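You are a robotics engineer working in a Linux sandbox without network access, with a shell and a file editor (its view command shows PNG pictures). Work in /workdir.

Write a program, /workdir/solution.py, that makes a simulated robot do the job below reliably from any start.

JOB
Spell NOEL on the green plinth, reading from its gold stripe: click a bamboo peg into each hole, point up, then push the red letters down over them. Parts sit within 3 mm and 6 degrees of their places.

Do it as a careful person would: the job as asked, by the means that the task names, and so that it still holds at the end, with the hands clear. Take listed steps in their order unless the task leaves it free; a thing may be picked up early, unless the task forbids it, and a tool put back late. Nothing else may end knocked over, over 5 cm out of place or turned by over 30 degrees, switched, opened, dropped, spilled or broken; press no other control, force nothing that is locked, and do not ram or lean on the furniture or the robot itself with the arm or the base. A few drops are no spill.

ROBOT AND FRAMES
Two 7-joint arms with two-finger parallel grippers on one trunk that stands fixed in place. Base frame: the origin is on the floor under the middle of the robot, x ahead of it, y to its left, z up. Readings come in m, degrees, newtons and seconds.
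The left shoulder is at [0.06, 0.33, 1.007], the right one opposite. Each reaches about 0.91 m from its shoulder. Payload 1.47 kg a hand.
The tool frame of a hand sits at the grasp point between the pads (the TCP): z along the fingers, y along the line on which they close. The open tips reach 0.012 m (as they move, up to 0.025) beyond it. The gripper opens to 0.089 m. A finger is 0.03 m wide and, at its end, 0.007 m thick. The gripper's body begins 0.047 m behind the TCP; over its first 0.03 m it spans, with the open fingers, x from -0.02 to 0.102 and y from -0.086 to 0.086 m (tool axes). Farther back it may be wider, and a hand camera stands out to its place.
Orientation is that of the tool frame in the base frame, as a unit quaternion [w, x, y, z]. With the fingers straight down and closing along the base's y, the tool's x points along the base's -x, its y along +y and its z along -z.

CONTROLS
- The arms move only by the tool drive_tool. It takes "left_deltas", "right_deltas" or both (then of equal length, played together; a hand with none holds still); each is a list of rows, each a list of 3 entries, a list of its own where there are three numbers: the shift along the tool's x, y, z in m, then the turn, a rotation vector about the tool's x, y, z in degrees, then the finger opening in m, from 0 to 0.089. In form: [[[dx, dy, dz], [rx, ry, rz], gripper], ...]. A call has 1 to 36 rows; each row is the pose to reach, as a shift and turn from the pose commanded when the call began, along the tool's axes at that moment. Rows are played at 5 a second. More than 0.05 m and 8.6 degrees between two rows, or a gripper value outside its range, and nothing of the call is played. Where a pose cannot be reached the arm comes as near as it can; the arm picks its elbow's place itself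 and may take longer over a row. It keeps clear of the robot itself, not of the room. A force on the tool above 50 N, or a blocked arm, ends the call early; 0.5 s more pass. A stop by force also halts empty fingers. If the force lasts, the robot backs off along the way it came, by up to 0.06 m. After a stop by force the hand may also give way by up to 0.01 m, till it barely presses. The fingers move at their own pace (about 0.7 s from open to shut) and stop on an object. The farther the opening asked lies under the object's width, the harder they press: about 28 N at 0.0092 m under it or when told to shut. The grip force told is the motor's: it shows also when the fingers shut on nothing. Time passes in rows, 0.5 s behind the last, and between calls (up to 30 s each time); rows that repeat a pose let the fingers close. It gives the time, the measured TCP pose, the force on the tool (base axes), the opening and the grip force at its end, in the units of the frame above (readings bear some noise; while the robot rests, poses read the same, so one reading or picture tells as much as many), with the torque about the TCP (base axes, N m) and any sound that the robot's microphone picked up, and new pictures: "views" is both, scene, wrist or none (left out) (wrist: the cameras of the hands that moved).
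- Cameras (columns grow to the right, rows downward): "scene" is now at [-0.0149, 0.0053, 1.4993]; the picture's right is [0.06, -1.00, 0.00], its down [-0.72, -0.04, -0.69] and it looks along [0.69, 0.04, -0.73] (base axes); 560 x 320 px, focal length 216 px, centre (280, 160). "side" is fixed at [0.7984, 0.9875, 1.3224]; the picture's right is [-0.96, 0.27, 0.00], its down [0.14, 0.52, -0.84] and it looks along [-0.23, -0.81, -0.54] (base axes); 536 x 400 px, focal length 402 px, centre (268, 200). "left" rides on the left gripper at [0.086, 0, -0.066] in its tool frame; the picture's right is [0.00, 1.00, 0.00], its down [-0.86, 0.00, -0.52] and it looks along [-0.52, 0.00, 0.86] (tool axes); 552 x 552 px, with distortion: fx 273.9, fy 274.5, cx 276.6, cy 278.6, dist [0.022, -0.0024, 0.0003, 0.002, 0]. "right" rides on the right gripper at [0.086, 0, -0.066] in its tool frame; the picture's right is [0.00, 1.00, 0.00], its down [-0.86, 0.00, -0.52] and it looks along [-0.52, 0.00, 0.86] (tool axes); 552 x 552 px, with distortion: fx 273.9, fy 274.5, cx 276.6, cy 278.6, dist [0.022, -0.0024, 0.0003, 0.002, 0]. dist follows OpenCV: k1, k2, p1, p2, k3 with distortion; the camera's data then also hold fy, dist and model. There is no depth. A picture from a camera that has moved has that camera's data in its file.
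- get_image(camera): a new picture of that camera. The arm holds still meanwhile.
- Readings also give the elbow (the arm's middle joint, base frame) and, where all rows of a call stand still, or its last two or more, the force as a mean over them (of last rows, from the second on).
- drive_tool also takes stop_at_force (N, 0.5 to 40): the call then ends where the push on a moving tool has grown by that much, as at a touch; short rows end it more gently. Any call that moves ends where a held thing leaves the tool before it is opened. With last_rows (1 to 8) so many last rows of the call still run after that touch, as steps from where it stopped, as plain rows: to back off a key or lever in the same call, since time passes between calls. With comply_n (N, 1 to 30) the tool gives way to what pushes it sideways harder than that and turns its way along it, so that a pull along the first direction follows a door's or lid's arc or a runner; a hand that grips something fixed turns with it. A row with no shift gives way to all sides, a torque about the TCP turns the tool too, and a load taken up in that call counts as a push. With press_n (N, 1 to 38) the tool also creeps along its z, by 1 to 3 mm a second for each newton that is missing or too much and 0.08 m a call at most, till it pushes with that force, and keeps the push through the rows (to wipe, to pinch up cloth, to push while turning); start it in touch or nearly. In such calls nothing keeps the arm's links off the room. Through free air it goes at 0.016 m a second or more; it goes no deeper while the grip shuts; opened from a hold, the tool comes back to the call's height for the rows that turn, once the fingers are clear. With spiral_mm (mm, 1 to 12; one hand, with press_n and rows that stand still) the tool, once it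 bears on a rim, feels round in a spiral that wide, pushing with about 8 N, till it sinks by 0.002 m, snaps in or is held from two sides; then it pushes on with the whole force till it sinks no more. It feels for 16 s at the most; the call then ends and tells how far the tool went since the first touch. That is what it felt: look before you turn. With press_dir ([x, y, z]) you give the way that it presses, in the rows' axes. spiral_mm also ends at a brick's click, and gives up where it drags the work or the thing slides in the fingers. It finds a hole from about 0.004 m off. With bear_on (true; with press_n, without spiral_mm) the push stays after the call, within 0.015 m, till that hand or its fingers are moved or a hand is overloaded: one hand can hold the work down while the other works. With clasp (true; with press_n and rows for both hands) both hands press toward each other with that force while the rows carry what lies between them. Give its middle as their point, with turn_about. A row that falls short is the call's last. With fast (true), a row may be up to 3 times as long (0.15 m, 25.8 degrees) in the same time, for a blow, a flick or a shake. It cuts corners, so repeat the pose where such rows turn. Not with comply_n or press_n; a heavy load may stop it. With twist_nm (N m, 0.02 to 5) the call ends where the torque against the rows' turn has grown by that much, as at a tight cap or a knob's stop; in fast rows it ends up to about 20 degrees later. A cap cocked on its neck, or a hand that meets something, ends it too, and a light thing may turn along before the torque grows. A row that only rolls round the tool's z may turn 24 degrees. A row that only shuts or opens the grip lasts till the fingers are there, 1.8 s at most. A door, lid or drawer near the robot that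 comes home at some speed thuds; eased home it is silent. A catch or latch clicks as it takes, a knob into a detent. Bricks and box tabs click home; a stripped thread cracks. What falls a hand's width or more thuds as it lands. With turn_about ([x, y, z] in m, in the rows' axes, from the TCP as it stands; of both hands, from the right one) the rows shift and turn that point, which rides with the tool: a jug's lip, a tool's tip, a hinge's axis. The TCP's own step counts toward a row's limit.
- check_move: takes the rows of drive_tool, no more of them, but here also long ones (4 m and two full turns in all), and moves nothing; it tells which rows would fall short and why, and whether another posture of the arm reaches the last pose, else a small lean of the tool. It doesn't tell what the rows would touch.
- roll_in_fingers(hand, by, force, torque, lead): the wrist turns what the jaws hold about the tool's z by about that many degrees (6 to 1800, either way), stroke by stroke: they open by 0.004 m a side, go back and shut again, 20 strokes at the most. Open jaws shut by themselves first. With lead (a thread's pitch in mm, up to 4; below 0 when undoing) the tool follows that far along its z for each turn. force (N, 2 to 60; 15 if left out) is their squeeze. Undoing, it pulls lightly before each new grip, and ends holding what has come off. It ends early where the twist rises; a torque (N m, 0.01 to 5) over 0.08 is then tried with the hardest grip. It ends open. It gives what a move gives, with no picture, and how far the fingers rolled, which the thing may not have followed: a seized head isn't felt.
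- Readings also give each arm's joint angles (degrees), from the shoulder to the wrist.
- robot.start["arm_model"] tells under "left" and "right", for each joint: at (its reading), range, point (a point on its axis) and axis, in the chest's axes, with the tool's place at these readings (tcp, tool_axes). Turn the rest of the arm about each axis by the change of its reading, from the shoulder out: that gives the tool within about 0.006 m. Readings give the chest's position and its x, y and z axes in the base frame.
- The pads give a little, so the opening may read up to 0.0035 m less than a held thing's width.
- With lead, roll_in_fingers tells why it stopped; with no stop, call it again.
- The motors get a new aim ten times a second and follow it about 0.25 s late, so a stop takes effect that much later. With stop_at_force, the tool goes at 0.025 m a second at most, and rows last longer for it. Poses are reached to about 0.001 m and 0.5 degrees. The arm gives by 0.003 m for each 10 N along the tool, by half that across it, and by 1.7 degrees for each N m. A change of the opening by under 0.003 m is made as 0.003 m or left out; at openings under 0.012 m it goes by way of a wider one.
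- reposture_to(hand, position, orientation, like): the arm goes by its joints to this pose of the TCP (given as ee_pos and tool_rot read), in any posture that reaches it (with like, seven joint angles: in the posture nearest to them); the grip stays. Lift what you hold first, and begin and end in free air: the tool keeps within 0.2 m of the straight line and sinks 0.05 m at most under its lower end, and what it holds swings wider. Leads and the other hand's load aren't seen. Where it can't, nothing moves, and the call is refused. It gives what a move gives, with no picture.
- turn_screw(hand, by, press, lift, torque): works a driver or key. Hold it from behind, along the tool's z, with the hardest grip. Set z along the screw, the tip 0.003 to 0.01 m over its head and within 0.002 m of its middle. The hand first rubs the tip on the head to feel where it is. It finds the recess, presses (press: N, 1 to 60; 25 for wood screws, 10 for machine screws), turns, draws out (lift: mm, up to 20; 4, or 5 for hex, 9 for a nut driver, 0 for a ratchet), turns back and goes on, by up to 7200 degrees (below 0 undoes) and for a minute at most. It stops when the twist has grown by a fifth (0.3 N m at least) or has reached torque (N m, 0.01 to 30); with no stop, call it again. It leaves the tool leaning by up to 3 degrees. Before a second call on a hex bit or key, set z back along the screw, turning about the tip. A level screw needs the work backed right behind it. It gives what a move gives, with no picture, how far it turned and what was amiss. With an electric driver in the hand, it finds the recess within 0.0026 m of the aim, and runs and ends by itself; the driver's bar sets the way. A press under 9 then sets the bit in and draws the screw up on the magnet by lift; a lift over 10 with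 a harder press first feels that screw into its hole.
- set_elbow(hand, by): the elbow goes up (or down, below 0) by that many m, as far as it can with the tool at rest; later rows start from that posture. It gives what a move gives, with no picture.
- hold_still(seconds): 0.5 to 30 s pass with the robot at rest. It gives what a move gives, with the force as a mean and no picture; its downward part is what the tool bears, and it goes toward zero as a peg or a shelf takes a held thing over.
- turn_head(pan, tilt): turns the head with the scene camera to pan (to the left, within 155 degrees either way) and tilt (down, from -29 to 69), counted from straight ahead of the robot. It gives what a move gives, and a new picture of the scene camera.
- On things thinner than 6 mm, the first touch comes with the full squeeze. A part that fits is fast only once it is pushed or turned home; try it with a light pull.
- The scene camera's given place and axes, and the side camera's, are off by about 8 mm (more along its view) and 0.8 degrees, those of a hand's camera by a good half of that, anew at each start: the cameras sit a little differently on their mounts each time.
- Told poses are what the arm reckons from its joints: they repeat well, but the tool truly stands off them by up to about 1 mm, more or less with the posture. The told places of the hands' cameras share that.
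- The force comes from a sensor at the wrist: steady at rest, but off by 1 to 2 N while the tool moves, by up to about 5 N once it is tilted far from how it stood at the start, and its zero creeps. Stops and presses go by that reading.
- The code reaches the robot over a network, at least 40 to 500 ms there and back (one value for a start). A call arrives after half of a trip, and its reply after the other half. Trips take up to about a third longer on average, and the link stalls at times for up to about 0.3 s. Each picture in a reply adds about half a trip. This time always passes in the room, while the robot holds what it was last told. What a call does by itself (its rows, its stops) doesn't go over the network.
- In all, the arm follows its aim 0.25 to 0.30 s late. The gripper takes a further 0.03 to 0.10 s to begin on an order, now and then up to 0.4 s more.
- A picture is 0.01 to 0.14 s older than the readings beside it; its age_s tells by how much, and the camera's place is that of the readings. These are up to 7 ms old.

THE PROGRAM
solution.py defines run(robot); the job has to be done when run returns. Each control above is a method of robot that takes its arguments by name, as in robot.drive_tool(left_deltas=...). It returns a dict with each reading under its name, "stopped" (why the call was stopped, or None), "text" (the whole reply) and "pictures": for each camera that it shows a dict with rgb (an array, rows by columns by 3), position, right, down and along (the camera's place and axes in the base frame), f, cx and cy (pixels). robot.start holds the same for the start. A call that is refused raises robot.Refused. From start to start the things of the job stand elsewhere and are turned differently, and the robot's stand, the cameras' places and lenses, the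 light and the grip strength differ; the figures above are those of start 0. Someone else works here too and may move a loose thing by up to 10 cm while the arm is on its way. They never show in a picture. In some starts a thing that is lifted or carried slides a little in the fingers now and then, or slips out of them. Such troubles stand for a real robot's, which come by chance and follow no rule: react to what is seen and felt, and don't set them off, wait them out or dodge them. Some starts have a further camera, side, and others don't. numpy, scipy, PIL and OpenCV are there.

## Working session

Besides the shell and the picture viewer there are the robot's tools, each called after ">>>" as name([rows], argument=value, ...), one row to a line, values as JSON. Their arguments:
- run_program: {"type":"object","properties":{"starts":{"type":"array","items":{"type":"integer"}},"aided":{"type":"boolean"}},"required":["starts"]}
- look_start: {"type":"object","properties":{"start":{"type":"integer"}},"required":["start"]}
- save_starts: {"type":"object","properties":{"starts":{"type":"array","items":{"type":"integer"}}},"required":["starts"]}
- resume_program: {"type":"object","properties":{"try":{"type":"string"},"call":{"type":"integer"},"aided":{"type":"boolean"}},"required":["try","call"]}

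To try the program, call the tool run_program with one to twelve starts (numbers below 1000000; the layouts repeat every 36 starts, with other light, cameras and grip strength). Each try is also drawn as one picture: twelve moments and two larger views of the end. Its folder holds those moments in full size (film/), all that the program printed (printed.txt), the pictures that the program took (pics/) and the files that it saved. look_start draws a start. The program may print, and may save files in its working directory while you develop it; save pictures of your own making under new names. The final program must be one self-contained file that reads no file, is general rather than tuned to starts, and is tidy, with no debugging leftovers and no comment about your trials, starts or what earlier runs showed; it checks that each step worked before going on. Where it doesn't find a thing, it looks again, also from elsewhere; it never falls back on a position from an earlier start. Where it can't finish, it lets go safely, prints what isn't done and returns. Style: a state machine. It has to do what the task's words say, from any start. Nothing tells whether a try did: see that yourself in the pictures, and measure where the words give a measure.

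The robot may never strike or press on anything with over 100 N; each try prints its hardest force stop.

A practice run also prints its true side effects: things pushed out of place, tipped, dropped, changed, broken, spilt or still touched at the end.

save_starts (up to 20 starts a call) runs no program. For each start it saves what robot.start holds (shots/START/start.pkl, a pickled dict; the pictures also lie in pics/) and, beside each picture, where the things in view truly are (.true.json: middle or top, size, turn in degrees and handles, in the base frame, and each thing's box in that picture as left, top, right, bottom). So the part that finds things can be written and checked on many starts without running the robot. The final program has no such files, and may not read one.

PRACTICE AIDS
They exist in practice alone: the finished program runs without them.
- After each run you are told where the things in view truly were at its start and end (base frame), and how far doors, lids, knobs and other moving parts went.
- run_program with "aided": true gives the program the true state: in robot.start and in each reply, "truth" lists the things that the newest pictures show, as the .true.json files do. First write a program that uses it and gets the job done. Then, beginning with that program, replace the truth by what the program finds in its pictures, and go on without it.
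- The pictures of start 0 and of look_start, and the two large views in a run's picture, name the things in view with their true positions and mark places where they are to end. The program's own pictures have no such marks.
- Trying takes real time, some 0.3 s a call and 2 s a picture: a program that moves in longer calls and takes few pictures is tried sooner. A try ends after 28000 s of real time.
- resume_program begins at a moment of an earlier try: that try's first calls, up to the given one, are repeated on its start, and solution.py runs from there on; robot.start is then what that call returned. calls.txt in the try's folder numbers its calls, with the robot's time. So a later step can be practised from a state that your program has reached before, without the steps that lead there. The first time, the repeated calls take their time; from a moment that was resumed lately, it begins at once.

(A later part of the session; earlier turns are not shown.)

```bash
cd /workdir && cat src/h_plans.py src/i_scene.py
```

```text
# ---------------------------------------------------------------------------- grasps

@dataclass(eq=False)
class Grasp:
    """A way to hold a thing."""

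    tool: np.ndarray       # in the thing's frame
    span: float            # the thing's size between the pads
    width: float           # what is left of it in the grip
    opening: float         # for coming and leaving
    run_up: float          # from where the hand comes, back along the fingers
    cost: float
    seats: bool = True     # whether the thing can be pushed home in it

    @property
    def body(self):
        """The room that the hand needs to come, shut and leave."""
        return swept_hand(round(self.opening, 3), round(self.width, 3))


@functools.lru_cache(None)
def swept_hand(opening, width):
    return np.vstack([hand_points(width), hand_points(opening), hand_points(opening)[::2] - Z * 0.03])


FOAM_SQUASH = 0.585
PAD_HALF_WIDTH, PAD_LENGTH, PALM = 0.015, 0.042, 0.043


def letter_grasps_from(shape, closing, fingers):
    """The best few grasps of a letter for a direction of closing and of the fingers."""
    turn = np.c_[np.cross(closing, fingers), closing, fingers]
    across, between, deep = (shape.surface @ turn).T
    ahead, options = np.flatnonzero(np.abs(fingers) > 0.01), []
    for aside in np.linspace(-48, 48, 25) * MM:
        corners = (aside + np.array([[-1], [1]]) * PAD_HALF_WIDTH) * turn[ahead, 0] * np.sign(fingers[ahead])
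        inside_far_faces = ((LETTER_SIZE[ahead] / 2 - 4 * MM - corners) / np.abs(fingers[ahead])).min()
        for tip in min(inside_far_faces, deep.min() + PALM + 0.025) - np.array([0, 0.012, 0.024]):
            lane = (np.abs(across - aside) < PAD_HALF_WIDTH + 5 * MM) & (deep < tip + 5 * MM)
            pads = (np.abs(across - aside) < PAD_HALF_WIDTH) & (np.abs(deep - tip + PAD_LENGTH / 2) < PAD_LENGTH / 2)
            if pads.any():
                low, high = between[lane].min(), between[lane].max()
                area = min((between[pads] < low + MM).sum(), (between[pads] > high - MM).sum()) * 2.5 ** 2
                width = FOAM_SQUASH * (high - low)
                tool = pose(turn @ [aside, (low + high) / 2, tip - finger_reach(width)], turn)
                lever = np.hypot(across[pads].mean() - across.mean(), deep[pads].mean() - deep.mean())
                cost = 1.5 * max(0, 1 - area / 800) + lever / 0.1 + 5 * max(0, tip - deep.min() - 0.05)
                if area > 300:
                    options.append(Grasp(tool, high - low, width, min(high - low + 0.022, WIDE_OPEN),
                                         tip - deep.min() + 0.02, cost, seats=closing is Y))
    kept = []
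    for grasp in sorted(options, key=lambda option: option.cost):
        if len(kept) < 3 and all(apart(grasp.tool, other.tool)[0] > 0.02 for other in kept):
            kept.append(grasp)
    return kept


@functools.lru_cache(None)
def letter_grasps(shape):
    """Grasps by the faces and by the sides.  The latter squash the holes out of their places."""
    grasps = [grasp for closing in (Y, X) for angle in range(0, 360, 15)
              for grasp in letter_grasps_from(shape, closing, rot(closing, angle) @ -Z)]
    return grasps + [replace(grasp, tool=grasp.tool @ pose(rotation=rot(Z, 180))) for grasp in grasps]


def peg_grasp(tilt, corner, side, cost):
    """A grasp with the tool tilted from the peg's axis, and one corner of the pads at a given place."""
    turn = pointing(0, tilt)
    width = 2 * PEG_RADIUS
    tool = pose(corner - turn @ [side * PAD_HALF_WIDTH, 0, finger_reach(width)], turn)
    return Grasp(tool, width, width, 0.024, 0.035, cost)


def peg_grasps(peg):
    """A standing peg is taken by its top; a lying one as far toward its point as is safe."""
    if peg.standing:
        return [peg_grasp(sign * tilt, np.array([sign * aside, 0, -14]) * MM, sign, cost) for sign in (1, -1)
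                for tilt, aside, cost in ((30, 0, 0), (15, -8, 0.25), (0, -15, 0.5), (42, 0, 0.2))]
    return [peg_grasp(sign * tilt, np.array([sign * 3, 0, -8]) * MM, -sign, cost)
            for sign in (1, -1) for tilt, cost in ((30, 0), (37, 0.3), (45, 0.8), (55, 1.6))]


# ---------------------------------------------------------------------------- plans

@dataclass(eq=False)
class Place:
    """A pose of a thing, with the shifts from it by which the thing is brought or taken away."""

    frame: np.ndarray
    way: list
    cost: float = 0.0
    exacting: bool = False     # only for grasps that can push the thing home
    home: bool = False
    hole: int = None           # for a peg, the hole that it goes into


@dataclass(eq=False)
class Move:
    """One arm takes a thing from one place to another."""

    arm: Arm
    grasp: Grasp
    source: Place
    target: Place
    carry: np.ndarray = None
    trail: np.ndarray = None   # the arm's postures on the whole way

    @property
    def pick(self):
        return self.source.frame @ self.grasp.tool

    @property
    def drop(self):
        return self.target.frame @ self.grasp.tool

    @property
    def ready(self):
        return backed(self.pick, self.grasp.run_up)

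    @property
    def way_out(self):
        return [pose(shift) @ self.pick for shift in (0 * Z, *self.source.way)]

    @property
    def way_in(self):
        return [pose(shift) @ self.drop for shift in (*self.target.way[::-1], 0 * Z)]

    @property
    def path(self):
        return [*glide_through([self.ready, *self.way_out]), *self.carry,
                *glide_through([*self.way_in, backed(self.drop, self.grasp.run_up)])]


def glide_through(tools, step=0.03):
    return [row for start, end in itertools.pairwise(tools) for row in glide(start, end, step=step)]


class Planner:
    """Finds the cheapest chain of moves that takes a thing to a goal, by way of resting places.

    Costs begin as rough guesses; only those on the cheapest chain are looked into more closely.
    """

    REGRASP = 2.0

    def __init__(self, arms, solid, grasps, sources, stages, goals, obstacles, clutter, blamed):
        self.arms, self.solid, self.grasps, self.places = arms, solid, grasps, [*sources, *stages, *goals]
        self.sources, self.stages, self.goals = np.split(
            np.arange(len(self.places)), np.cumsum([len(sources), len(stages)]))
        self.obstacles, self.clutter = obstacles, clutter
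        self.everything = Relief(np.maximum(obstacles.heights, clutter.heights))
        self.frames = np.array([place.frame for place in self.places])
        self.tools = self.frames[:, None] @ np.array([grasp.tool for grasp in grasps])
        self.costs = np.array([self.rough_costs(arm, blamed) for arm in arms])
        self.cleared, self.rehearsed, self.holder = set(), {}, None

    def rough_costs(self, arm, blamed):
        """For each place and grasp; poses at which this arm has had trouble cost more."""
        run_ups = pose(-Z * np.array([[grasp.run_up] for grasp in self.grasps]))
        costs = np.maximum(arm.model.effort(self.tools), arm.model.effort(self.tools @ run_ups))
        costs += np.add.outer([place.cost for place in self.places], [grasp.cost / 2 for grasp in self.grasps])
        costs[np.outer([place.exacting for place in self.places], [not g.seats for g in self.grasps])] = np.inf
        for culprit, tool in blamed:
            costs += 1.5 * (culprit is arm) * (np.abs(self.tools - tool) @ [1, 1, 1, 8] < 0.25).all(-1)
        distances, angles = apart(arm.commanded, self.tools[self.sources].reshape(-1, 4, 4))
        costs[self.sources] += (0.6 * distances + angles / 400).reshape(len(self.sources), -1)
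        return costs

    def begin_in_hand(self, arm):
        """The thing is in that arm's hand already, in the first of the grasps."""
        self.holder = arm
        self.costs[:, self.sources] = np.inf
        self.costs[self.arms.index(arm), self.sources, 0] = 0
        self.cleared.update(self.sources)

    def cheapest_chain(self):
        """Its cost, and its moves as the numbers of an arm, two places and a grasp."""
        to_go = np.full(len(self.places), np.inf)
        to_go[self.goals] = 0
        for _ in range(2):
            onward = (self.costs + to_go[:, None]).min(1, keepdims=True)
            to_go[self.stages] = (self.costs[:, self.stages] + onward).min((0, 2), initial=np.inf) + self.REGRASP
        total, chain, here = 0.0, [], self.sources
        while here[0] not in self.goals:
            there = np.flatnonzero(to_go < to_go[here[0]])
            grasps = np.flatnonzero(np.isfinite(self.costs[:, here]).any((0, 1)))
            if not len(grasps):
                return np.inf, []
            costs = self.costs[..., grasps]
            haul = np.abs(self.frames[here, None] - self.frames[there]).sum(2) @ [0.07, 0.07, 0.07, 0.8]
            steps = costs[:, here, None] + costs[:, None, there] + (haul + to_go[there])[..., None]
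            if not np.isfinite(steps.min()):
                return np.inf, []
            arm, source, target, grasp = np.unravel_index(steps.argmin(), steps.shape)
            total += steps.min() - to_go[there[target]] + self.REGRASP * bool(chain)
            chain.append((arm, here[source], there[target], grasps[grasp]))
            here = there[target:target + 1]
        return total, chain

    def clear(self, place):
        """Strike out the grasps for which there is no room at a place, and mark the tight ones."""
        self.cleared.add(place)
        for index in np.flatnonzero(np.isfinite(self.costs[:, place]).any(0)):
            points = apply(self.tools[place, index], self.grasps[index].body)
            points = points[points[:, 2] < self.frames[place, 2, 3] + 0.16]
            touching, tight, cluttered = ((points[:, 2] < relief.under(points, berth) + gap).sum()
                                          for relief, berth, gap in ((self.obstacles, 2 * MM, 0.4 * MM),
                                                                     (self.obstacles, 8 * MM, 2.5 * MM),
                                                                     (self.clutter, 4 * MM, 0)))
            self.costs[:, place, index] += np.inf if touching else (tight > 0) + 0.5 * math.sqrt(cluttered)

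    def rehearse(self, arm, source, target, grasp):
        """The move with a route and the postures for it; None if there are none."""
        move = Move(self.arms[arm], self.grasps[grasp], self.places[source], self.places[target])
        model, holding = move.arm.model, self.holder is not None and source in self.sources
        hand = hand_points(round(move.grasp.width, 3))
        body = np.vstack([hand, apply(inverse(move.grasp.tool), self.solid.sparse)])
        for way in (move.way_out[1:], move.way_in[:-1]):
            if len(way) > 1 and self.obstacles.headroom(np.array(glide_through(way, 0.01)), body, 0.004).min() < 0:
                return None
        postures = move.arm.posture if holding else model.postures_for(move.ready)
        postures = postures[np.argsort(model.strain(postures) + np.abs(postures - move.arm.posture).max(1))]
        start, end = move.way_out[-1], move.way_in[0]
        near = apart(start, end)[0] < 3 * MM and apart(start, end)[1] < 3
        for move.carry in [glide(start, end)] if near else routes(move.arm, start, end, body, self.everything):
            skipped = len(glide(move.ready, move.pick)) * holding
            trails = model.follow(postures, move.path[skipped:])
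            if len(trails):
                move.trail = trails[0]
                return move
        return None

    def plan(self):
        """The cost of the cheapest chain that stands a closer look, and its first move."""
        while len(self.rehearsed) < 60:
            cost, chain = self.cheapest_chain()
            if not chain:
                break
            unseen = {place for step in chain for place in step[1:3]} - self.cleared
            for place in unseen:
                self.clear(place)
            if not unseen and all(self.works(step) for step in chain):
                return cost, self.rehearsed[chain[0]]
        return np.inf, None

    def works(self, step):
        """Whether a move stands its rehearsal; if not, its two ends get dearer, and at last are struck out."""
        arm, source, target, grasp = step
        again = step in self.rehearsed
        if not again:
            self.rehearsed[step] = self.rehearse(*step)
        if self.rehearsed[step] is None:
            self.costs[arm, source, grasp] += 0.25
            self.costs[arm, target, grasp] += np.inf if again else 0.5
        return self.rehearsed[step] is not None
# ---------------------------------------------------------------------------- what is known of the table

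class Scene:
    """Where the plinth, the letters and the pegs are, and where they can be put."""

    def __init__(self, arms):
        self.arms, self.plinth = arms, None
        self.letters, self.seated, self.pegs = {}, set(), []
        self.lost = dict.fromkeys(LETTERS)      # letters to look for, and where they were last
        self.kit = self.clutter = Relief(0.0)
        self.blamed = []                        # arms and tool poses at which something went wrong

    @property
    def top(self):
        return self.plinth[2, 3]

    def set_plinth(self, plinth):
        self.plinth, self.kit = plinth, kit_relief(plinth)

    def local(self, points):
        return apply(inverse(self.plinth), points)

    def seats(self, shape):
        """The poses in which a letter reads right; the O does either way round."""
        return [self.plinth @ shape.seat @ turn for turn in shape.look_alikes if turn[2, 2] > 0]

    def things(self, kind, without=None):
        pairs = self.letters.items() if kind is Shape else [(peg, peg.frame) for peg in self.pegs]
        return [pair for pair in pairs if pair[0] is not without]

    def frame_of(self, thing):
        return thing.frame if isinstance(thing, Peg) else self.letters[thing]

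    def put(self, thing, frame):
        if isinstance(thing, Peg):
            thing.frame = frame
        else:
            self.letters[thing] = frame
            self.lost.pop(thing, None)

    def lose(self, thing):
        if isinstance(thing, Peg):
            self.pegs.remove(thing)
        else:
            self.lost[thing] = self.letters.pop(thing)[:3, 3]
            self.seated.discard(thing)

    def obstacles(self, without=None):
        """The kit with the things on it; a letter that is lost might stand anywhere."""
        top = USUAL_TOP if self.plinth is None else self.top
        ground = Relief(top + BOARD + LETTER_SIZE[2] + 0.005) if self.lost else self.kit
        return ground.plus([apply(frame, thing.surface) for kind in (Shape, Peg)
                            for thing, frame in self.things(kind, without)])

    def relief(self):
        return Relief(np.maximum(self.obstacles().heights, self.clutter.heights))

    def evidence(self, views, thing):
        return Evidence(views, 'bamboo' if isinstance(thing, Peg) else 'red', self.things(type(thing), thing))

    @property
    def open_holes(self):
        return [hole for hole in range(len(HOLES)) if all(peg.hole != hole for peg in self.pegs)]

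    def resting_places(self, shape, rests, ends_only=False):
        """Free places on the board for a letter, in each of some ways of resting."""
        spots = [(side * x, y) for side in (1, -1) for x in (235, 280, 325) for y in (-125, -80, -35, 10)]
        spots += [] if ends_only else [(x, -76) for x in range(-180, 181, 60)]
        obstacles, places = self.obstacles(shape), []
        for rest, yaw in itertools.product(rests, range(0, 360, 30)):
            height = np.abs(rest[2]) @ LETTER_SIZE / 2
            frames = pose([[x * MM, y * MM, BOARD + height] for x, y in spots], rot(Z, yaw) @ rest)
            for frame in frames:
                points = apply(frame, shape.sparse)
                if (kit_levels(points * [1.015, 1.04, 1]) == BOARD).all():
                    points = apply(self.plinth, points)
                    if obstacles.under(points, 0.012).max() < self.top + BOARD + MM:
                        crowded = obstacles.under(points, 0.04).max() > self.top + 0.005
                        places.append(Place(self.plinth @ frame, [0.025 * Z], 0.2 * crowded))
        return places

    def way_to_seat(self, shape):
        """Ways from a seat with their costs; between seated neighbours a letter comes from the front."""
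        above, front = 0.032 * Z, -0.062 * self.plinth[:3, 1]
        number = LETTERS.index(shape)
        if self.seated & set(LETTERS[max(number - 1, 0):number] + LETTERS[number + 1:number + 2]):
            return [([above, above + front], 0.0), ([above], 0.8)]
        return [([above], 0.0)]

    def letter_sources(self, shape):
        """A standing letter may be taken with a little lean: it tips into the grip."""
        frame = self.letters[shape]
        x, y, z = self.local(frame[:3, 3])
        if abs(x) < 0.2 and abs(y) < 0.04 and z > 0.045:
            ways = self.way_to_seat(shape)
        else:
            ways = [([0.025 * Z], 0.0)]
        leans = (0, 5, -5, 10, -10) if abs(frame[2, 2]) > 0.98 else (0,)
        pivot = pose(Z * 0.02 * np.sign(frame[2, 2]))
        return [Place(frame @ pivot @ pose(rotation=rot(X, lean)) @ inverse(pivot), way, cost + abs(lean) / 8,
                      exacting=lean != 0) for lean in leans for way, cost in ways]

    def letter_goals(self, shape):
        """Where the arm is too short for the upright letter, its top leans toward the reader."""
        return [Place(self.plinth @ pose(rotation=rot(X, lean)) @ inverse(self.plinth) @ seat, way,
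                      cost + 1.5 * (lean / 5) ** 1.5, exacting=True, home=True)
                for seat in self.seats(shape) for lean in (0, 5, 10) for way, cost in self.way_to_seat(shape)]

    def plan(self, thing, grasps, sources, stages, goals, held):
        """The cost and the first move of a plan; `held` is the arm and the grasp that have the thing already."""
        if held:
            arm, grasp = held
            grasps, sources = [grasp, *grasps], [Place(arm.commanded @ inverse(grasp.tool), [])]
        planner = Planner(self.arms, thing, grasps, sources, stages, goals,
                          self.obstacles(thing), self.clutter, self.blamed)
        if held:
            planner.begin_in_hand(arm)
        return planner.plan()

    def plan_letter(self, shape, staging, held=None):
        """To the letter's seat; with `staging`, by way of the board if that is easier."""
        upward = self.letters[shape][2, :3]
        rests = [np.eye(3), *(rest for rest in RESTS[2:] if rest[2] @ upward > 0.5 or upward[2] < -0.5)]
        stages = self.resting_places(shape, rests) if staging else []
        return self.plan(shape, letter_grasps(shape), self.letter_sources(shape), stages, self.letter_goals(shape), held)

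    def plan_aside(self, shape, held=None):
        """To an end of the board, upright if that can be."""
        nearest = max(RESTS, key=lambda rest: rest[2] @ self.letters[shape][2, :3])
        goals = self.resting_places(shape, [np.eye(3)], ends_only=True)
        if nearest is not RESTS[0]:
            goals += [replace(place, cost=place.cost + 2) for place in self.resting_places(shape, [nearest], True)]
        return self.plan(shape, letter_grasps(shape), self.letter_sources(shape), [], goals, held)

    def in_hole(self, hole, depth=HOLE_DEPTH):
        """The pose of a peg that stands so deep in a hole."""
        return self.plinth @ pose(HOLES[hole] + Z * (PEG_LENGTH - depth))

    def plan_peg(self, peg, holes, held=None):
        """Into one of the holes; a grasp that reaches too far down the peg sets it in part of the way."""
        turns = [pose(rotation=rot(Z, heading)) for heading in range(0, 360, 15)]
        if peg.hole is not None:
            up = (peg.frame[2, 3] - self.in_hole(peg.hole)[2, 3]) * Z
            sources = [Place(pose(up) @ self.in_hole(peg.hole) @ turn, []) for turn in turns]
            goals = [Place(self.in_hole(peg.hole) @ turn, [up], home=True, hole=peg.hole) for turn in turns]
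            return self.plan(peg, peg_grasps(peg), sources, [], goals, held)
        if peg.standing:
            sources = [Place(peg.frame @ turn, [0.022 * Z]) for turn in turns]
        else:
            level = unit(np.cross(Z, peg.frame[:3, 2]))
            turn = np.c_[np.cross(level, peg.frame[:3, 2]), level, peg.frame[:3, 2]]
            sources = [Place(pose(peg.frame[:3, 3], turn @ rot(Z, angle)), [0.03 * Z]) for angle in (0, 180)]
        goals = [Place(self.in_hole(hole, depth) @ turn, [(depth + 0.012) * Z], cost, home=cost == 0, hole=hole)
                 for hole in holes for turn in turns
                 for depth, cost in ((HOLE_DEPTH, 0), (0.012, 3), (0.009, 3.5), (0.006, 4.5))]
        return self.plan(peg, peg_grasps(peg), sources, [], goals, held)


class Eyes:
    """Takes pictures, and puts the hand cameras where they are needed."""

    ELBOW_ROOM = 0.23

    def __init__(self, robot, readings, scene):
        self.robot, self.readings, self.scene, self.arms = robot, readings, scene, scene.arms
        self.views = []                         # the pictures since anything last moved

    def other(self, arm):
        return self.arms[arm is self.arms[0]]

    def nearer_arm(self, target):
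        return min(self.arms, key=lambda arm: np.linalg.norm(arm.model.shoulder - target))

    def picture(self, arm):
        self.readings.update(self.robot.get_image(camera=arm.side))
        self.views.append(View(self.readings['pictures'][arm.side], self.arms, arm))
        return self.views[-1]

    def go_to_view(self, arm, target, heading, pitch, distance, roll=None, keep_off=()):
        """Aim a camera at a target from about this direction, clear of some postures of the other arm."""
        relief = self.scene.relief()
        for tool, posture in itertools.islice(viewpoints(arm, target, heading, pitch, distance, roll, relief), 4):
            links = arm.model.links(posture)
            if all(gap_between(links, chain) > self.ELBOW_ROOM for chain in keep_off):
                if not keep_off and gap_between(links, self.other(arm).links) < self.ELBOW_ROOM + 0.05:
                    self.park(self.other(arm))
                try:
                    arm.open_to(WIDE_OPEN)
                    travel(arm, tool, relief, posture)
                    return True
                except Trouble:
                    continue
        return False

    def look(self, arm, target, heading, pitch, distance, roll=None):
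        """A picture of a target, or None; the heading counts outward from the shoulder's line to it."""
        heading = heading_of(target - arm.model.shoulder) + arm.outward * heading
        if self.go_to_view(arm, target, heading, pitch, distance, roll and roll * arm.outward):
            return self.picture(arm)
        return None

    def park(self, arm):
        """Draw a hand back to its own side, with its camera on the table."""
        middle = self.scene.plinth[:3, 3] if self.scene.plinth is not None else np.array([0.7, 0.0, USUAL_TOP])
        sight = middle - [0.27, middle[1] + 0.42 * arm.outward, 1.08]
        if not self.go_to_view(arm, middle, heading_of(sight), 35, np.linalg.norm(sight), 0,
                               keep_off=[self.other(arm).links[:2]]):
            raise Trouble(f'the {arm.side} hand cannot be drawn back')

    def post_observer(self, move):
        """Put the idle hand out of a move's way, and if possible where it sees the move's end."""
        arm, target = self.other(move.arm), move.target.frame[:3, 3]
        chains = [move.arm.links, *(move.arm.model.links(posture) for posture in move.trail[::2])]
        sight = target - apply(arm.tool, CAMERA_PLACE)
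        aimed = unit(sight) @ arm.tool[:3, :3] @ rot(Y, -CAMERA_AIM)[:, 2] > 0.87 and np.linalg.norm(sight) < 0.5
        if aimed and arm.width > 0.08 and min(gap_between(arm.links, chain) for chain in chains) > self.ELBOW_ROOM:
            return
        middle = (target + self.scene.plinth[:3, 3]) / 2 if move.target.hole is not None else target
        for heading, pitch, distance in ((40, 25, 0.33), (55, 25, 0.4), (55, 30, 0.5), (60, 30, 0.65)):
            if self.go_to_view(arm, middle, -arm.outward * heading, pitch, distance, keep_off=chains):
                return
        self.park(arm)
```

```bash
cd /workdir && cat src/j_job.py
```

```text
# ---------------------------------------------------------------------------- the job

State = enum.Enum('State', '''FIND_PLINTH SURVEY CHOOSE FIND_LETTERS CHECK_ENDS FIND_PEGS APPROACH GRIP CARRY
                              CHECK_GRIP PRESS_PEG PUSH_LETTER SET_DOWN LET_GO INSPECT_PEGS INSPECT_SIGN
                              RECOVER FINISH DONE''')


class Job:
    """The state machine: each state is the method of its name, and gives the next state."""

    MOST_TROUBLES, MOST_MOVES = 25, 45

    def __init__(self, robot):
        self.robot, self.readings = robot, dict(robot.start)
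        self.arms = [Arm(robot, self.readings, side) for side in ('left', 'right')]
        self.scene = Scene(self.arms)
        self.eyes = Eyes(robot, self.readings, self.scene)
        self.thing = self.move = None           # what is being moved, and how
        self.holding = self.pegs_inspected = False
        self.unsure_ends = set()                # letters that may be the other way up
        self.tries = collections.Counter()

    def run(self):
        state = State.FIND_PLINTH
        while state is not State.DONE:
            try:
                state = getattr(self, state.name.lower())()
            except (Trouble, self.robot.Refused) as trouble:
                print(f'{state.name}: {trouble}')
                state = State.RECOVER if self.may_try('trouble', self.MOST_TROUBLES) else State.FINISH

    def may_try(self, what, limit):
        self.tries[what] += 1
        return self.tries[what] <= limit

    # ------------------------------------------------------------------------ looking

    def find_plinth(self):
        """Find the plinth roughly: in the first pictures, else with the hands aside and the head turned."""
        if not self.may_try(State.FIND_PLINTH, 5):
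            return State.FINISH
        pictures = self.robot.start['pictures']
        if self.tries[State.FIND_PLINTH] > 1:
            for arm in self.arms:
                self.eyes.park(arm)
            pan = (0, 25, -25, 0)[self.tries[State.FIND_PLINTH] - 2]
            self.readings.update(self.robot.turn_head(pan=pan, tilt=45))
            views = [View(self.readings['pictures']['scene'], self.arms), *map(self.eyes.picture, self.arms)]
        else:
            views = [View(pictures['scene'], self.arms), *(View(pictures[a.side], self.arms, a) for a in self.arms)]
        plinth = spot_plinth(views)
        if plinth is None:
            return State.FIND_PLINTH
        self.scene.set_plinth(plinth)
        return State.SURVEY

    def survey(self):
        """Look all over the table with both hands; the holes give the plinth's pose and the cameras' mounts."""
        scene, eyes, sightings = self.scene, self.eyes, []
        for arm in self.arms:
            for aside, *aim in ((0, -45, 45, 0.32, 0), (0, 0, 70, 0.24, -70), (0, 20, 70, 0.24, -170),
                                (0, 50, 45, 0.32, -170), (0.3, 40, 40, 0.32), (0.31, -40, 40, 0.32)):
                view = eyes.look(arm, apply(scene.plinth, [-arm.outward * aside, -0.04, 0]), *aim)
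                match = view and match_holes(view, scene.plinth)
                if match:
                    sightings.append((view, *match[:2]))
                    if len(sightings) == 1:
                        scene.set_plinth(match[2])
            if sum(view.carrier is arm for view, _, _ in sightings) < 2:
                print(f'The {arm.side} camera does not find the holes.')
                return State.FIND_PLINTH
        plinth, residual = calibrate(sightings, scene.plinth, self.arms)
        if residual > 0.4:
            print('The sightings of the holes do not agree.')
            return State.FIND_PLINTH
        for view in eyes.views:
            view.recalibrated()
        scene.set_plinth(plinth)
        scene.clutter = Relief(0.0).plus([find_clutter(eyes.views, plinth)])
        self.spot_rack_pegs()
        return State.CHOOSE

    def spot_rack_pegs(self):
        for slot in RACK_HOLES:
            peg = Peg(self.scene.plinth @ pose(slot + Z * RACK_SHOWING), RACK_SHOWING)
            if all(apart(peg.frame, other.frame)[0] > 0.01 for other in self.scene.pegs) \
                    and self.peg_height(peg, self.eyes.views) is not None:
                self.scene.pegs.append(peg)

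    def peg_height(self, peg, views):
        """By how much a standing peg is higher than thought; None if the views don't show it."""
        evidence = self.scene.evidence(views, peg)
        frame = evidence.refine(peg, peg.frame, stiffness((2 * MM, 2 * MM, 6 * MM), (0.5, 0.5, 0.5)))
        return frame[2, 3] - peg.frame[2, 3] if evidence.fits(peg, frame, 0.35) else None

    def look_around(self, target, distance, round_):
        """Three pictures of a place; each round takes them from other sides."""
        arm = self.eyes.nearer_arm(target)
        for heading, pitch in ((-60, 40), (0, 70), (60, 40)) if round_ % 2 else ((-100, 55), (0, 35), (100, 55)):
            self.eyes.look(arm, target, heading, pitch, distance)

    def sweep(self, round_):
        """A place to search: the middle of the board first, then farther out on both sides."""
        return apply(self.scene.plinth, [(0, -0.3, 0.3, -0.5, 0.5)[round_ % 5], -0.05, BOARD])

    def find_letters(self):
        """Find the lost letters in the pictures at hand, or take more."""
        scene, middle = self.scene, self.scene.plinth[:3, 3]
        sure, doubtful = {}, {}
        if len(self.eyes.views) >= 3:
            sure, doubtful = find_letters(self.eyes.views, list(scene.lost), scene.things(Shape),
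                                          middle + [-0.25, -0.65, TABLE], middle + [0.28, 0.65, 0.14], scene.top)
        for shape, frame in sure.items():
            scene.put(shape, frame)
            self.tries[shape, 'search'] = 0
            if len(shape.look_alikes) > 1 and not self.settle_ends(shape, self.eyes.views):
                if abs(frame[2, 2]) > 0.9:
                    scene.put(shape, max(frame @ shape.look_alikes, key=lambda turned: turned[2, 2]))
                else:
                    self.unsure_ends.add(shape)
        for shape, last_seen in list(scene.lost.items())[:1]:
            if not self.may_try((shape, 'search'), 9):
                print(f'The {shape.name} cannot be found.')
                del scene.lost[shape]
                break
            round_ = self.tries[shape, 'search']
            if shape in doubtful and round_ % 3:
                self.look_around(doubtful[shape][:3, 3], 0.24, round_)
            else:
                self.look_around(last_seen if round_ == 1 and last_seen is not None else self.sweep(round_), 0.3, round_)
        return State.CHOOSE

    def settle_ends(self, shape, views):
        """Turn a letter's pose the way round in which its holes are at its foot; False if no end was seen."""
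        ways = self.scene.letters[shape] @ shape.look_alikes[:2]
        lead, others = 0.0, self.scene.things(Shape, shape)
        for view, (sign, frame) in itertools.product(views, zip((1, -1), ways)):
            contrast = hole_contrast(view, shape, frame, others)
            lead += 0 if contrast is None else sign * (contrast - 0.3)
        if abs(lead) > 0.1:
            self.scene.put(shape, ways[int(lead < 0)])
        return abs(lead) > 0.1

    def check_ends(self):
        """Look at the ends of a letter that reads the same both ways up."""
        shape = self.unsure_ends.pop()
        if shape not in self.scene.letters:
            return State.CHOOSE
        ways = self.scene.letters[shape] @ shape.look_alikes[:2]
        arm, views = self.eyes.nearer_arm(ways[0, :3, 3]), []
        ways = sorted(ways, key=lambda frame: -frame[:3, 2] @ unit(frame[:3, 3] - arm.model.shoulder))
        for (turn, distance), frame in itertools.product(((0, 0.17), (25, 0.14), (-25, 0.2)), ways):
            end = apply(frame, -Z * LETTER_SIZE[2] / 2)
            pitch = max(slant_of(frame[:3, 2]) - 90, 30)
            if self.eyes.go_to_view(arm, end, heading_of(frame[:3, 2]) + turn, pitch, distance):
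                views.append(self.eyes.picture(arm))
                if not self.measure_letter(shape, views[-1:], AT_REST) or self.settle_ends(shape, views):
                    break
        return State.CHOOSE

    def measure_letter(self, shape, views, hold):
        """Bring a letter's pose up to date; if the views show that it has gone, it is lost."""
        evidence = self.scene.evidence(views, shape)
        frame = evidence.refine(shape, self.scene.letters[shape], hold)
        misfit = evidence.misfit(shape, frame)
        if misfit is not None and misfit > 0.08:
            print(f'The {shape.name} is not where it was.')
            self.scene.lose(shape)
            self.eyes.views = list(views)
            return False
        if misfit is not None:
            self.scene.put(shape, frame)
        return True

    def letters_stay(self, views):
        """Whether all letters that the views show are still about where they were."""
        for shape, frame in self.scene.things(Shape, self.thing):
            misfit = self.scene.evidence(views, shape).misfit(shape, frame)
            if misfit is not None and misfit > 0.4:
                print(f'The {shape.name} has been moved.')
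                self.scene.lose(shape)
                self.eyes.views = list(views)
        return not self.scene.lost

    def find_pegs(self):
        raise NotImplementedError

    def inspect_pegs(self):
        """See from two sides that each peg stands in its hole, and all the way down."""
        scene, target = self.scene, apply(self.scene.plinth, Z * 0.01)
        views = [view for arm in self.arms if (view := self.eyes.look(arm, target, -15, 25, 0.28))]
        covered = [hole for shape in scene.seated for hole in shape.holes]
        for peg in [peg for peg in scene.pegs if peg.hole not in covered]:
            height = self.peg_height(peg, views)
            if height is not None and height > 2.5 * MM and self.may_try(('press', peg.hole), 3):
                print(f'The peg in hole {peg.hole + 1} stands proud.')
                peg.frame, peg.showing, peg.home = raised(peg.frame, height), peg.showing + height, False
        self.pegs_inspected = True
        self.letters_stay(views)
        return State.CHOOSE

    def is_seated(self, shape):
        distance, angle = np.min(apart(self.scene.letters[shape], np.array(self.scene.seats(shape))), axis=1)
        return distance < 3 * MM and angle < 4

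    def inspect_sign(self):
        """See from two sides that each letter sits in its place."""
        scene, target = self.scene, apply(self.scene.plinth, Z * 0.05)
        views = [view for arm in self.arms if (view := self.eyes.look(arm, target, -10, 25, 0.3))]
        seated = set(scene.seated)
        for shape in seated:
            if self.measure_letter(shape, views, ANYHOW) and not self.is_seated(shape):
                print(f'The {shape.name} does not sit right.')
                scene.seated.remove(shape)
        return State.FINISH if scene.seated == seated else State.CHOOSE

    # ------------------------------------------------------------------------ deciding

    def choose(self):
        """What is unknown comes first, then the pegs, then the letters."""
        scene = self.scene
        self.thing = self.move = None
        if scene.lost:
            return State.FIND_LETTERS
        if self.unsure_ends:
            return State.CHECK_ENDS
        if len(scene.pegs) < len(HOLES):
            return State.FIND_PEGS
        if not all(peg.home for peg in scene.pegs):
            plans = itertools.chain(self.peg_plans(), self.clearing_plans())
        elif not self.pegs_inspected:
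            return State.INSPECT_PEGS
        elif scene.seated != set(scene.letters):
            plans = self.letter_plans()
        else:
            return State.INSPECT_SIGN
        self.thing, self.move = next((plan for plan in plans if plan[1]), (None, None))
        return State.APPROACH if self.move and self.may_try('move', self.MOST_MOVES) else State.FINISH

    def peg_plans(self):
        """Loose pegs go to the open holes in the same order along the plinth, or else to any of them."""
        scene = self.scene
        for peg in scene.pegs:
            if peg.hole is not None and not peg.home:
                yield peg, scene.plan_peg(peg, [peg.hole])[1]
        loose = sorted((peg for peg in scene.pegs if peg.hole is None), key=lambda peg: scene.local(peg.frame[:3, 3])[0])
        for peg, hole in zip(loose, scene.open_holes):
            yield peg, scene.plan_peg(peg, [hole])[1]
        for peg in loose:
            yield peg, scene.plan_peg(peg, scene.open_holes)[1]

    def clearing_plans(self):
        """Letters that are in the way of the pegs go aside, the nearest first."""
        scene = self.scene
        wanted = [peg.frame[:3, 3] for peg in scene.pegs if not peg.home]
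        wanted += [scene.in_hole(hole)[:3, 3] for hole in scene.open_holes]
        gaps = {shape: np.linalg.norm(frame[:3, 3] - wanted, axis=1).min()
                for shape, frame in scene.letters.items() if shape not in scene.seated}
        for shape in sorted(gaps, key=gaps.get):
            if gaps[shape] < 0.2 and self.may_try((shape, 'aside'), 3):
                yield shape, scene.plan_aside(shape)[1]

    def letter_plans(self):
        """The letter that is easiest to seat comes first."""
        scene = self.scene
        for shape in set(scene.letters) - scene.seated:
            if self.is_seated(shape):
                scene.seated.add(shape)
        loose = [shape for shape in LETTERS if shape in scene.letters and shape not in scene.seated]
        for staging in (False, True):
            plans = [(*scene.plan_letter(shape, staging), shape) for shape in loose]
            for cost, move, shape in sorted(plans, key=lambda plan: plan[0]):
                if staging or cost < 2 * Planner.REGRASP:
                    yield shape, move

    def replan_in_hand(self, grasp):
        """Go on with the thing as it now sits in the fingers."""
        scene, thing, held = self.scene, self.thing, (self.move.arm, grasp)
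        scene.put(thing, self.move.arm.commanded @ inverse(grasp.tool))
        if isinstance(thing, Peg):
            move = scene.plan_peg(thing, [self.move.target.hole], held)[1] \
                or scene.plan_peg(thing, scene.open_holes, held)[1]
        else:
            move = self.pegs_inspected and scene.plan_letter(thing, True, held)[1] or scene.plan_aside(thing, held)[1]
        if not move:
            raise Trouble('there is no way on with the thing in the hand')
        self.move = move
        self.eyes.post_observer(move)
        return State.CARRY

    # ------------------------------------------------------------------------ moving things

    def blame(self, tool):
        self.scene.blamed.append((self.move.arm, tool))

    def approach(self):
        """Bring the open hand before the thing, and see that the thing is still there."""
        scene, move, arm, thing = self.scene, self.move, self.move.arm, self.thing
        self.eyes.post_observer(move)
        arm.open_to(move.grasp.opening)
        try:
            travel(arm, move.ready, scene.relief(), move.trail[0])
        except Trouble:
            self.blame(move.pick)
            raise
        views = [self.eyes.picture(arm)]
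        if not self.letters_stay(views):
            return State.CHOOSE
        if isinstance(thing, Shape):
            before = scene.letters[thing]
            if not self.measure_letter(thing, views, AT_REST):
                return State.CHOOSE
            distance, angle = apart(before, scene.letters[thing])
            if distance > 6 * MM or angle > 6:
                return State.CHOOSE
            move.source = replace(move.source, frame=scene.letters[thing] @ inverse(before) @ move.source.frame)
        if not arm.can_follow(move.path):
            self.blame(move.drop)
            return State.CHOOSE
        return State.GRIP

    def grip(self):
        """Reach around the thing and shut the fingers."""
        move, arm = self.move, self.move.arm
        self.eyes.views = []
        try:
            arm.move(glide_through([arm.commanded, move.ready, move.pick], 0.01), stop_at_force=6)
            arm.open_to(0.0)
            if not self.has_hold():
                raise Trouble(f'the fingers shut to {arm.width / MM:.0f} mm')
        except Trouble:
            self.blame(move.pick)
            arm.open_to(move.grasp.opening)
            arm.move_to(backed(arm.commanded, move.grasp.run_up))
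            self.scene.lose(self.thing)
            raise
        self.holding = True
        if isinstance(self.thing, Peg) and self.thing.hole is not None:
            return State.PRESS_PEG
        return State.CARRY

    def has_hold(self):
        grasp = self.move.grasp
        return 0.6 * grasp.width < self.move.arm.width < grasp.span + 2 * MM

    def carry(self):
        """Take the thing to where it is checked before it is put in its place."""
        move = self.move
        if isinstance(self.thing, Peg):
            self.thing.showing = PEG_LENGTH
        move.arm.move([*glide_through(move.way_out, 0.01), *move.carry])
        return State.CHECK_GRIP

    def measure_slip(self):
        """How the held thing has slid and turned between the pads, as a pose in the tool's frame."""
        arm, grasp, thing = self.move.arm, self.move.grasp, self.thing
        if not self.has_hold():
            raise Trouble('the thing has left the fingers')
        evidence = self.scene.evidence([self.eyes.picture(each) for each in self.arms], thing)
        self.eyes.views = []
        tool = arm.tool
        held = np.diag([1, min(arm.width / grasp.span, 1), 1, 1]) @ inverse(grasp.tool)
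        hold = stiffness((0.02, MM, 0.02), (0.7, 25, 0.7), tool[:3, :3])
        frame = evidence.refine(thing, tool @ held, hold)
        if not evidence.fits(thing, frame, thing.tolerance / 2):
            pivot = pose(Z * (finger_reach(arm.width) - 0.012))
            slips = [pivot @ pose(np.array([x, 0, z]) * thing.grain, rot(Y, angle)) @ inverse(pivot)
                     for angle in (0, -20, 20, -45, 45, -80, 80) for x, z in ((0, 0), (0, 12), (12, 0), (-12, 0))]
            frame = evidence.best(thing, [frame, *(tool @ slips @ held)], hold)
        if not evidence.fits(thing, frame, thing.tolerance):
            print('The thing in the hand is not seen well.')
            return np.eye(4)
        slip = inverse(tool) @ frame @ inverse(held)
        return pose(slip[:3, 3] * [1, 0, 1], rot(Y, turn_of(slip)[1]))

    def slipped_grasp(self):
        """The grasp as it is now, if it differs enough from the planned one to matter."""
        grasp = self.move.grasp
        tool = grasp.tool @ inverse(self.measure_slip())
        foot, (shift, angle) = self.thing.foot, self.thing.slack
        moved = np.linalg.norm(apply(inverse(tool), foot) - apply(inverse(grasp.tool), foot))
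        if moved < shift and apart(tool, grasp.tool)[1] < angle:
            return None
        print(f'The thing has moved by {moved / MM:.0f} mm in the fingers.')
        return replace(grasp, tool=tool)

    def check_grip(self):
        """See how the thing sits in the fingers, and plan anew if it has slid."""
        move, grasp = self.move, self.slipped_grasp()
        if (grasp or not move.arm.is_at(move.way_in[0], 6 * MM)) and self.may_try((self.tries['move'], 'replan'), 5):
            return self.replan_in_hand(grasp or move.grasp)
        if isinstance(self.thing, Peg):
            return State.PRESS_PEG
        return State.PUSH_LETTER if move.target.home else State.SET_DOWN

    def press_peg(self):
        """Feel the peg into its hole, and press until it clicks."""
        move, arm, peg = self.move, self.move.arm, self.thing
        if peg.hole is None:
            arm.move_to(raised(move.way_in[0], -0.01), step=0.005)
        reply = arm.drive([arm.commanded] * 16, press_n=20 if move.target.home else 9, spiral_mm=4,
                          press_dir=(-arm.commanded[2, :3]).tolist())
        peg.home = 'snap' in str(reply.get('heard'))
        depth = PEG_LENGTH + self.scene.top - move.target.frame[2, 3] + move.drop[2, 3] - arm.tool[2, 3]
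        if not peg.home and peg.hole is None and (depth < 4 * MM or self.slipped_grasp()):
            print('The peg has not gone into its hole.')
            arm.move_to(raised(arm.commanded, depth + 0.012), step=0.005)
            return State.CHECK_GRIP
        depth = HOLE_DEPTH if peg.home else min(depth, HOLE_DEPTH)
        if peg.hole is not None and (depth > HOLE_DEPTH - MM or not self.may_try(('press', peg.hole), 3)):
            peg.home = True
        peg.hole, peg.frame, peg.showing = move.target.hole, self.scene.in_hole(move.target.hole, depth), PEG_LENGTH - depth
        self.pegs_inspected = False
        return State.LET_GO

    def push_letter(self):
        """Push the letter down over its pegs, until it meets the plinth."""
        move, arm = self.move, self.move.arm
        if len(move.way_in) > 2:
            arm.move(glide_through(move.way_in[:-1], 0.02))
        arm.drive(glide(arm.commanded, raised(move.drop, -3 * MM), step=0.004), touching=True, stop_at_force=12)
        if arm.tool[2, 3] - move.drop[2, 3] > 0.011:
            self.blame(move.drop)
            arm.move(glide_through([arm.commanded, *move.way_in[-2::-1]], 0.01))
            if not self.may_try((self.thing, 'push'), 1):
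                self.tries[self.thing, 'push'], self.pegs_inspected = 0, False
                self.unsure_ends.update([self.thing] * (len(self.thing.look_alikes) > 1))
            print(f'The {self.thing.name} does not go down over its pegs.')
            return self.replan_in_hand(self.slipped_grasp() or move.grasp)
        self.scene.put(self.thing, min(self.scene.seats(self.thing), key=lambda seat: apart(seat, move.target.frame)[1]))
        return State.LET_GO

    def set_down(self):
        """Lower the letter until it rests on the board."""
        move = self.move
        move.arm.drive(glide(move.arm.commanded, raised(move.drop, -MM), step=0.004), touching=True, stop_at_force=4)
        self.scene.put(self.thing, move.target.frame)
        return State.LET_GO

    def let_go(self):
        """Open, draw back, and see how a letter has come to rest."""
        move, arm, thing = self.move, self.move.arm, self.thing
        arm.open_to(move.grasp.opening)
        self.holding = False
        arm.move_to(backed(arm.commanded, move.grasp.run_up), step=0.015)
        if isinstance(thing, Shape):
            views = [self.eyes.picture(each) for each in self.arms]
            if self.measure_letter(thing, views, ANYHOW if move.target.home else AT_REST) and self.is_seated(thing):
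                self.scene.seated.add(thing)
            self.letters_stay(views)
        return State.CHOOSE

    # ------------------------------------------------------------------------ when things go wrong

    def recover(self):
        """Go on with what is still in the hand; what has left it has to be found again."""
        if self.holding and self.has_hold() and self.may_try((self.tries['move'], 'recover'), 3):
            self.blame(self.move.drop)
            return self.replan_in_hand(self.slipped_grasp() or self.move.grasp)
        self.empty_hand()
        return State.CHOOSE

    def empty_hand(self):
        """Lower what is in the hand until it touches something, and let go there."""
        if self.holding:
            arm, grasp = self.move.arm, self.move.grasp
            self.holding = False
            self.scene.put(self.thing, arm.tool @ inverse(grasp.tool))
            self.scene.lose(self.thing)
            self.eyes.views = []
            if self.has_hold():
                floor = raised(arm.commanded, self.scene.top + TABLE - arm.commanded[2, 3])
                arm.drive(glide(arm.commanded, floor, step=0.005), touching=True, stop_at_force=3)
                arm.open_to(grasp.opening)
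                arm.move_to(backed(arm.commanded, grasp.run_up))

    def finish(self):
        """Take the hands clear, and tell what isn't done."""
        for step in (self.empty_hand, *(functools.partial(self.eyes.park, arm) for arm in self.arms)):
            try:
                step()
            except (Trouble, self.robot.Refused) as trouble:
                print(f'FINISH: {trouble}')
        filled = [peg.hole for peg in self.scene.pegs if peg.home]
        undone = [f'no peg is clicked into hole {hole + 1}' for hole in range(len(HOLES)) if hole not in filled]
        undone += [f'the {shape.name} is not on its pegs' for shape in LETTERS if shape not in self.scene.seated]
        print('Not done: ' + '; '.join(undone) + '.' if undone else 'NOEL stands on its pegs.')
        return State.DONE


def run(robot):
    Job(robot).run()
```

```bash
cd /workdir && cat dev/harness.py dev/tape.py; ls dev runs | head -100
```

```text
# ======================================================================== DEV HARNESS
import builtins, pickle, time, traceback, zlib, sys
class Tape:
    def __init__(s, robot, log):
        s.robot, s.start, s.Refused, s.log = robot, robot.start, robot.Refused, log
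        s.f = open('tape.pkl', 'wb'); s.keep('start', {}, robot.start); s.n = 0; s.truth = {}; s.pegs = []; s.note(robot.start)
    def keep(s, name, args, reply):
        pickle.dump((name, args, reply), s.f); s.f.flush()
    def note(s, r):
        for t in r.get('truth') or []:
            s.truth[t['name']] = t
        if r.get('truth'): s.pegs = [t for t in r['truth'] if t['name'] == 'bamboo peg']
    def __getattr__(s, name):
        def call(**args):
            s.n += 1
            try: r = getattr(s.robot, name)(**args)
            except s.robot.Refused as e:
                s.keep(name, args, str(e)); s.log(f'    [{s.n}] {name} REFUSED {e}'); raise
            s.keep(name, args, r); s.note(r)
            extra = {k: r[k] for k in r if k in ('stopped', 'heard') and r[k] or 'went since' in k or 'fall short' in k}
            if extra or name == 'reposture_to': s.log(f'    [{s.n}] {name} {extra}')
            return r
        return call
def instrument(job, tape, log):
    mm = lambda v: (np.asarray(v) * 1e3).round(1).tolist()
    def versus(thing, frame):
        if isinstance(thing, Shape):
            t = tape.truth.get('tall letter ' + thing.name.lower())
            return t and f"err {mm(frame[:3, 3] - t['centre'])} yaw {heading_of(frame[:3, 0]):.0f}/{t['yaw']} tilt {slant_of(frame[:3, 2]):.0f}/{t['tilt']}"
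        c = apply(frame, -Z * .019)
        if tape.pegs:
            t = min(tape.pegs, key=lambda t: np.linalg.norm(c - t['centre']))
            return f"err {mm(c - t['centre'])} tilt {slant_of(frame[:3, 2]):.0f}/{t['tilt']}"
    for st in State:
        if st is State.DONE: continue
        def wrap(f, st=st):
            def g():
                t0, n = time.process_time(), tape.n
                log(f"{job.readings['time_s']:.0f}s [{n}] {st.name}")
                nxt = f(); m = job.move; cpu = time.process_time() - t0
                if cpu > 3: log(f'    cpu {cpu:.1f}')
                if st is State.SURVEY: log('    plinth', mm(job.scene.plinth[:3, 3]), heading_of(job.scene.plinth[:3, 0]).round(2), 'pegs', len(job.scene.pegs), tape.truth.get('sign plinth', {}).get('centre'))
                if st in (State.FIND_LETTERS, State.CHECK_ENDS, State.INSPECT_SIGN):
                    for k, fr in job.scene.letters.items(): log('   ', k.name, mm(job.scene.local(fr[:3, 3])), versus(k, fr))
                if st is State.LET_GO and job.thing in job.scene.letters:
                    fr = job.scene.letters[job.thing]; log('    after', mm(apply(inverse(job.scene.plinth @ job.thing.seat), fr[:3, 3])), versus(job.thing, fr), job.thing in job.scene.seated)
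                if st is State.APPROACH and job.thing in job.scene.letters: log('    pre', versus(job.thing, job.scene.letters[job.thing]))
                if st in (State.PRESS_PEG, State.PUSH_LETTER, State.SET_DOWN): log('    off', mm(m.arm.tool[:3, 3] - m.drop[:3, 3]), m.arm.read('contact_force'), 'w', mm(m.arm.width))
                if st is State.GRIP: log('    w', mm(m.arm.width))
                if m and (st is State.CHOOSE or nxt is State.CARRY and st is not State.GRIP):
                    d = lambda T: '%d/%d' % (slant_of(-T[:3, 2]), m.arm.model.roll(T))
                    log(f"    MOVE {getattr(job.thing, 'name', 'peg')} {m.arm.side} {'' if m.grasp.seats else 'W '}{d(m.pick)} > {d(m.drop)} from {mm(job.scene.local(m.source.frame[:3, 3]))} to {mm(job.scene.local(m.target.frame[:3, 3]))} lean {slant_of(m.target.frame[:3, 2]):.0f} rows {len(m.carry)}")
                return nxt
            return g
        setattr(job, st.name.lower(), wrap(getattr(job, st.name.lower())))
    slip0, height0 = job.measure_slip, job.peg_height
    def slip():
        s = slip0(); m = job.move; fr = m.arm.tool @ s @ inverse(m.grasp.tool); nom = m.arm.tool @ inverse(m.grasp.tool)
        log('    slip foot', mm(apply(fr, job.thing.foot) - apply(nom, job.thing.foot)), 'angle %.1f' % turn_of(s)[1], 'fit', versus(job.thing, fr), 'nominal', versus(job.thing, nom)); return s
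    def height(peg, views):
        h = height0(peg, views); log('    peg height', h if h is None else mm(h), versus(peg, peg.frame)); return h
    job.measure_slip, job.peg_height = slip, height
def run(robot):
    global print
    out = open('log.txt', 'w'); said = []
    def log(*a): builtins.print(*a, file=out, flush=True)
    def print(*a): log('  !!', *a); said.append(' '.join(map(str, a))[:110])
    tape = Tape(robot, log); job = Job(tape); instrument(job, tape, log)
    try: job.run()
    except Exception: log(traceback.format_exc()); said.append(traceback.format_exc()[-300:])
    builtins.print(f"t={job.readings['time_s']:.0f} calls={tape.n}", ' | '.join(said[-8:]))
from lib import *
def read(tag):
    f=open(glob.glob(f'/workdir/runs/{tag}/tape.pkl')[0],'rb'); T=[]
    while True:
        try: T.append(pickle.load(f))
        except EOFError: return T
class Rec:
    def __init__(s,tag,upto=10**6):
        s.T=read(tag); rd=dict(s.T[0][2]); s.arms=[Arm(None,rd,h) for h in('left','right')]; s.V={}; s.rd=rd
        for n,(name,args,r) in enumerate(s.T[:upto+1]):
            if isinstance(r,dict) and name!='check_move': rd.update(r)
            if name=='get_image':
                a=s.arms[args['camera']=='right']; v=View(r['pictures'][a.side],s.arms,a); v.truth=r.get('truth',[]); v.n=n; v.tools=[x.tool for x in s.arms]; v.widths=[x.width for x in s.arms]; s.V[n]=v
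        s.TP=true_plinth(int(tag.split('start')[1])); V=list(s.V.values())[:12]
        s.S=[(v,*m[:2]) for v in V if (m:=match_holes(v,s.TP))]; s.P,s.res=calibrate(s.S,s.TP,s.arms); [v.recalibrated() for v in V]
    def letter(s,v,k):
        for t in v.truth:
            if t['name']=='tall letter '+k.name.lower(): return pose(t['centre'],rot(Z,t['yaw']))
def tile(v,c,r,things=(),chan=None,size=260):
    im,M=crop(v,c,r,size)
    if chan:
        a=cv2.warpAffine(getattr(v,chan),M,(size,size)); im=cv2.cvtColor((128+120*a).astype(np.uint8),cv2.COLOR_GRAY2BGR)
    for k,f,col in things:
        for piece in k.pieces:
            p=v.project(apply(f,piece))@M[:,:2].T+M[:,2]; cv2.polylines(im,[cv2.convexHull(np.rint(p*16).astype(np.int32))],True,col,1,cv2.LINE_AA,4)
    cv2.putText(im,str(getattr(v,'n','')),(3,14),0,.5,(255,255,255),1); return im
dev:
ba.py
base.py
cl.npy
e1.py
e2.py
e3.py
e4.py
e5.py
e6.py
harness.py
lib.py
r2.py
rect.py
s1.py
show.py
t1.py
t2.py
t3.py
t4.py
t5.py
t6.py
t7.py
t8.py
tape.py
view.py
x1.py

runs:
003_start2
004_start2
005_start2
006_start2
007_start2
008_start2
009_start2
010_start2
011_start2
012_start0
013_start46
013_start49
013_start57
013_start58
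013_start61
013_start68
014_start14
014_start2
014_start3
014_start7
015_start7
```

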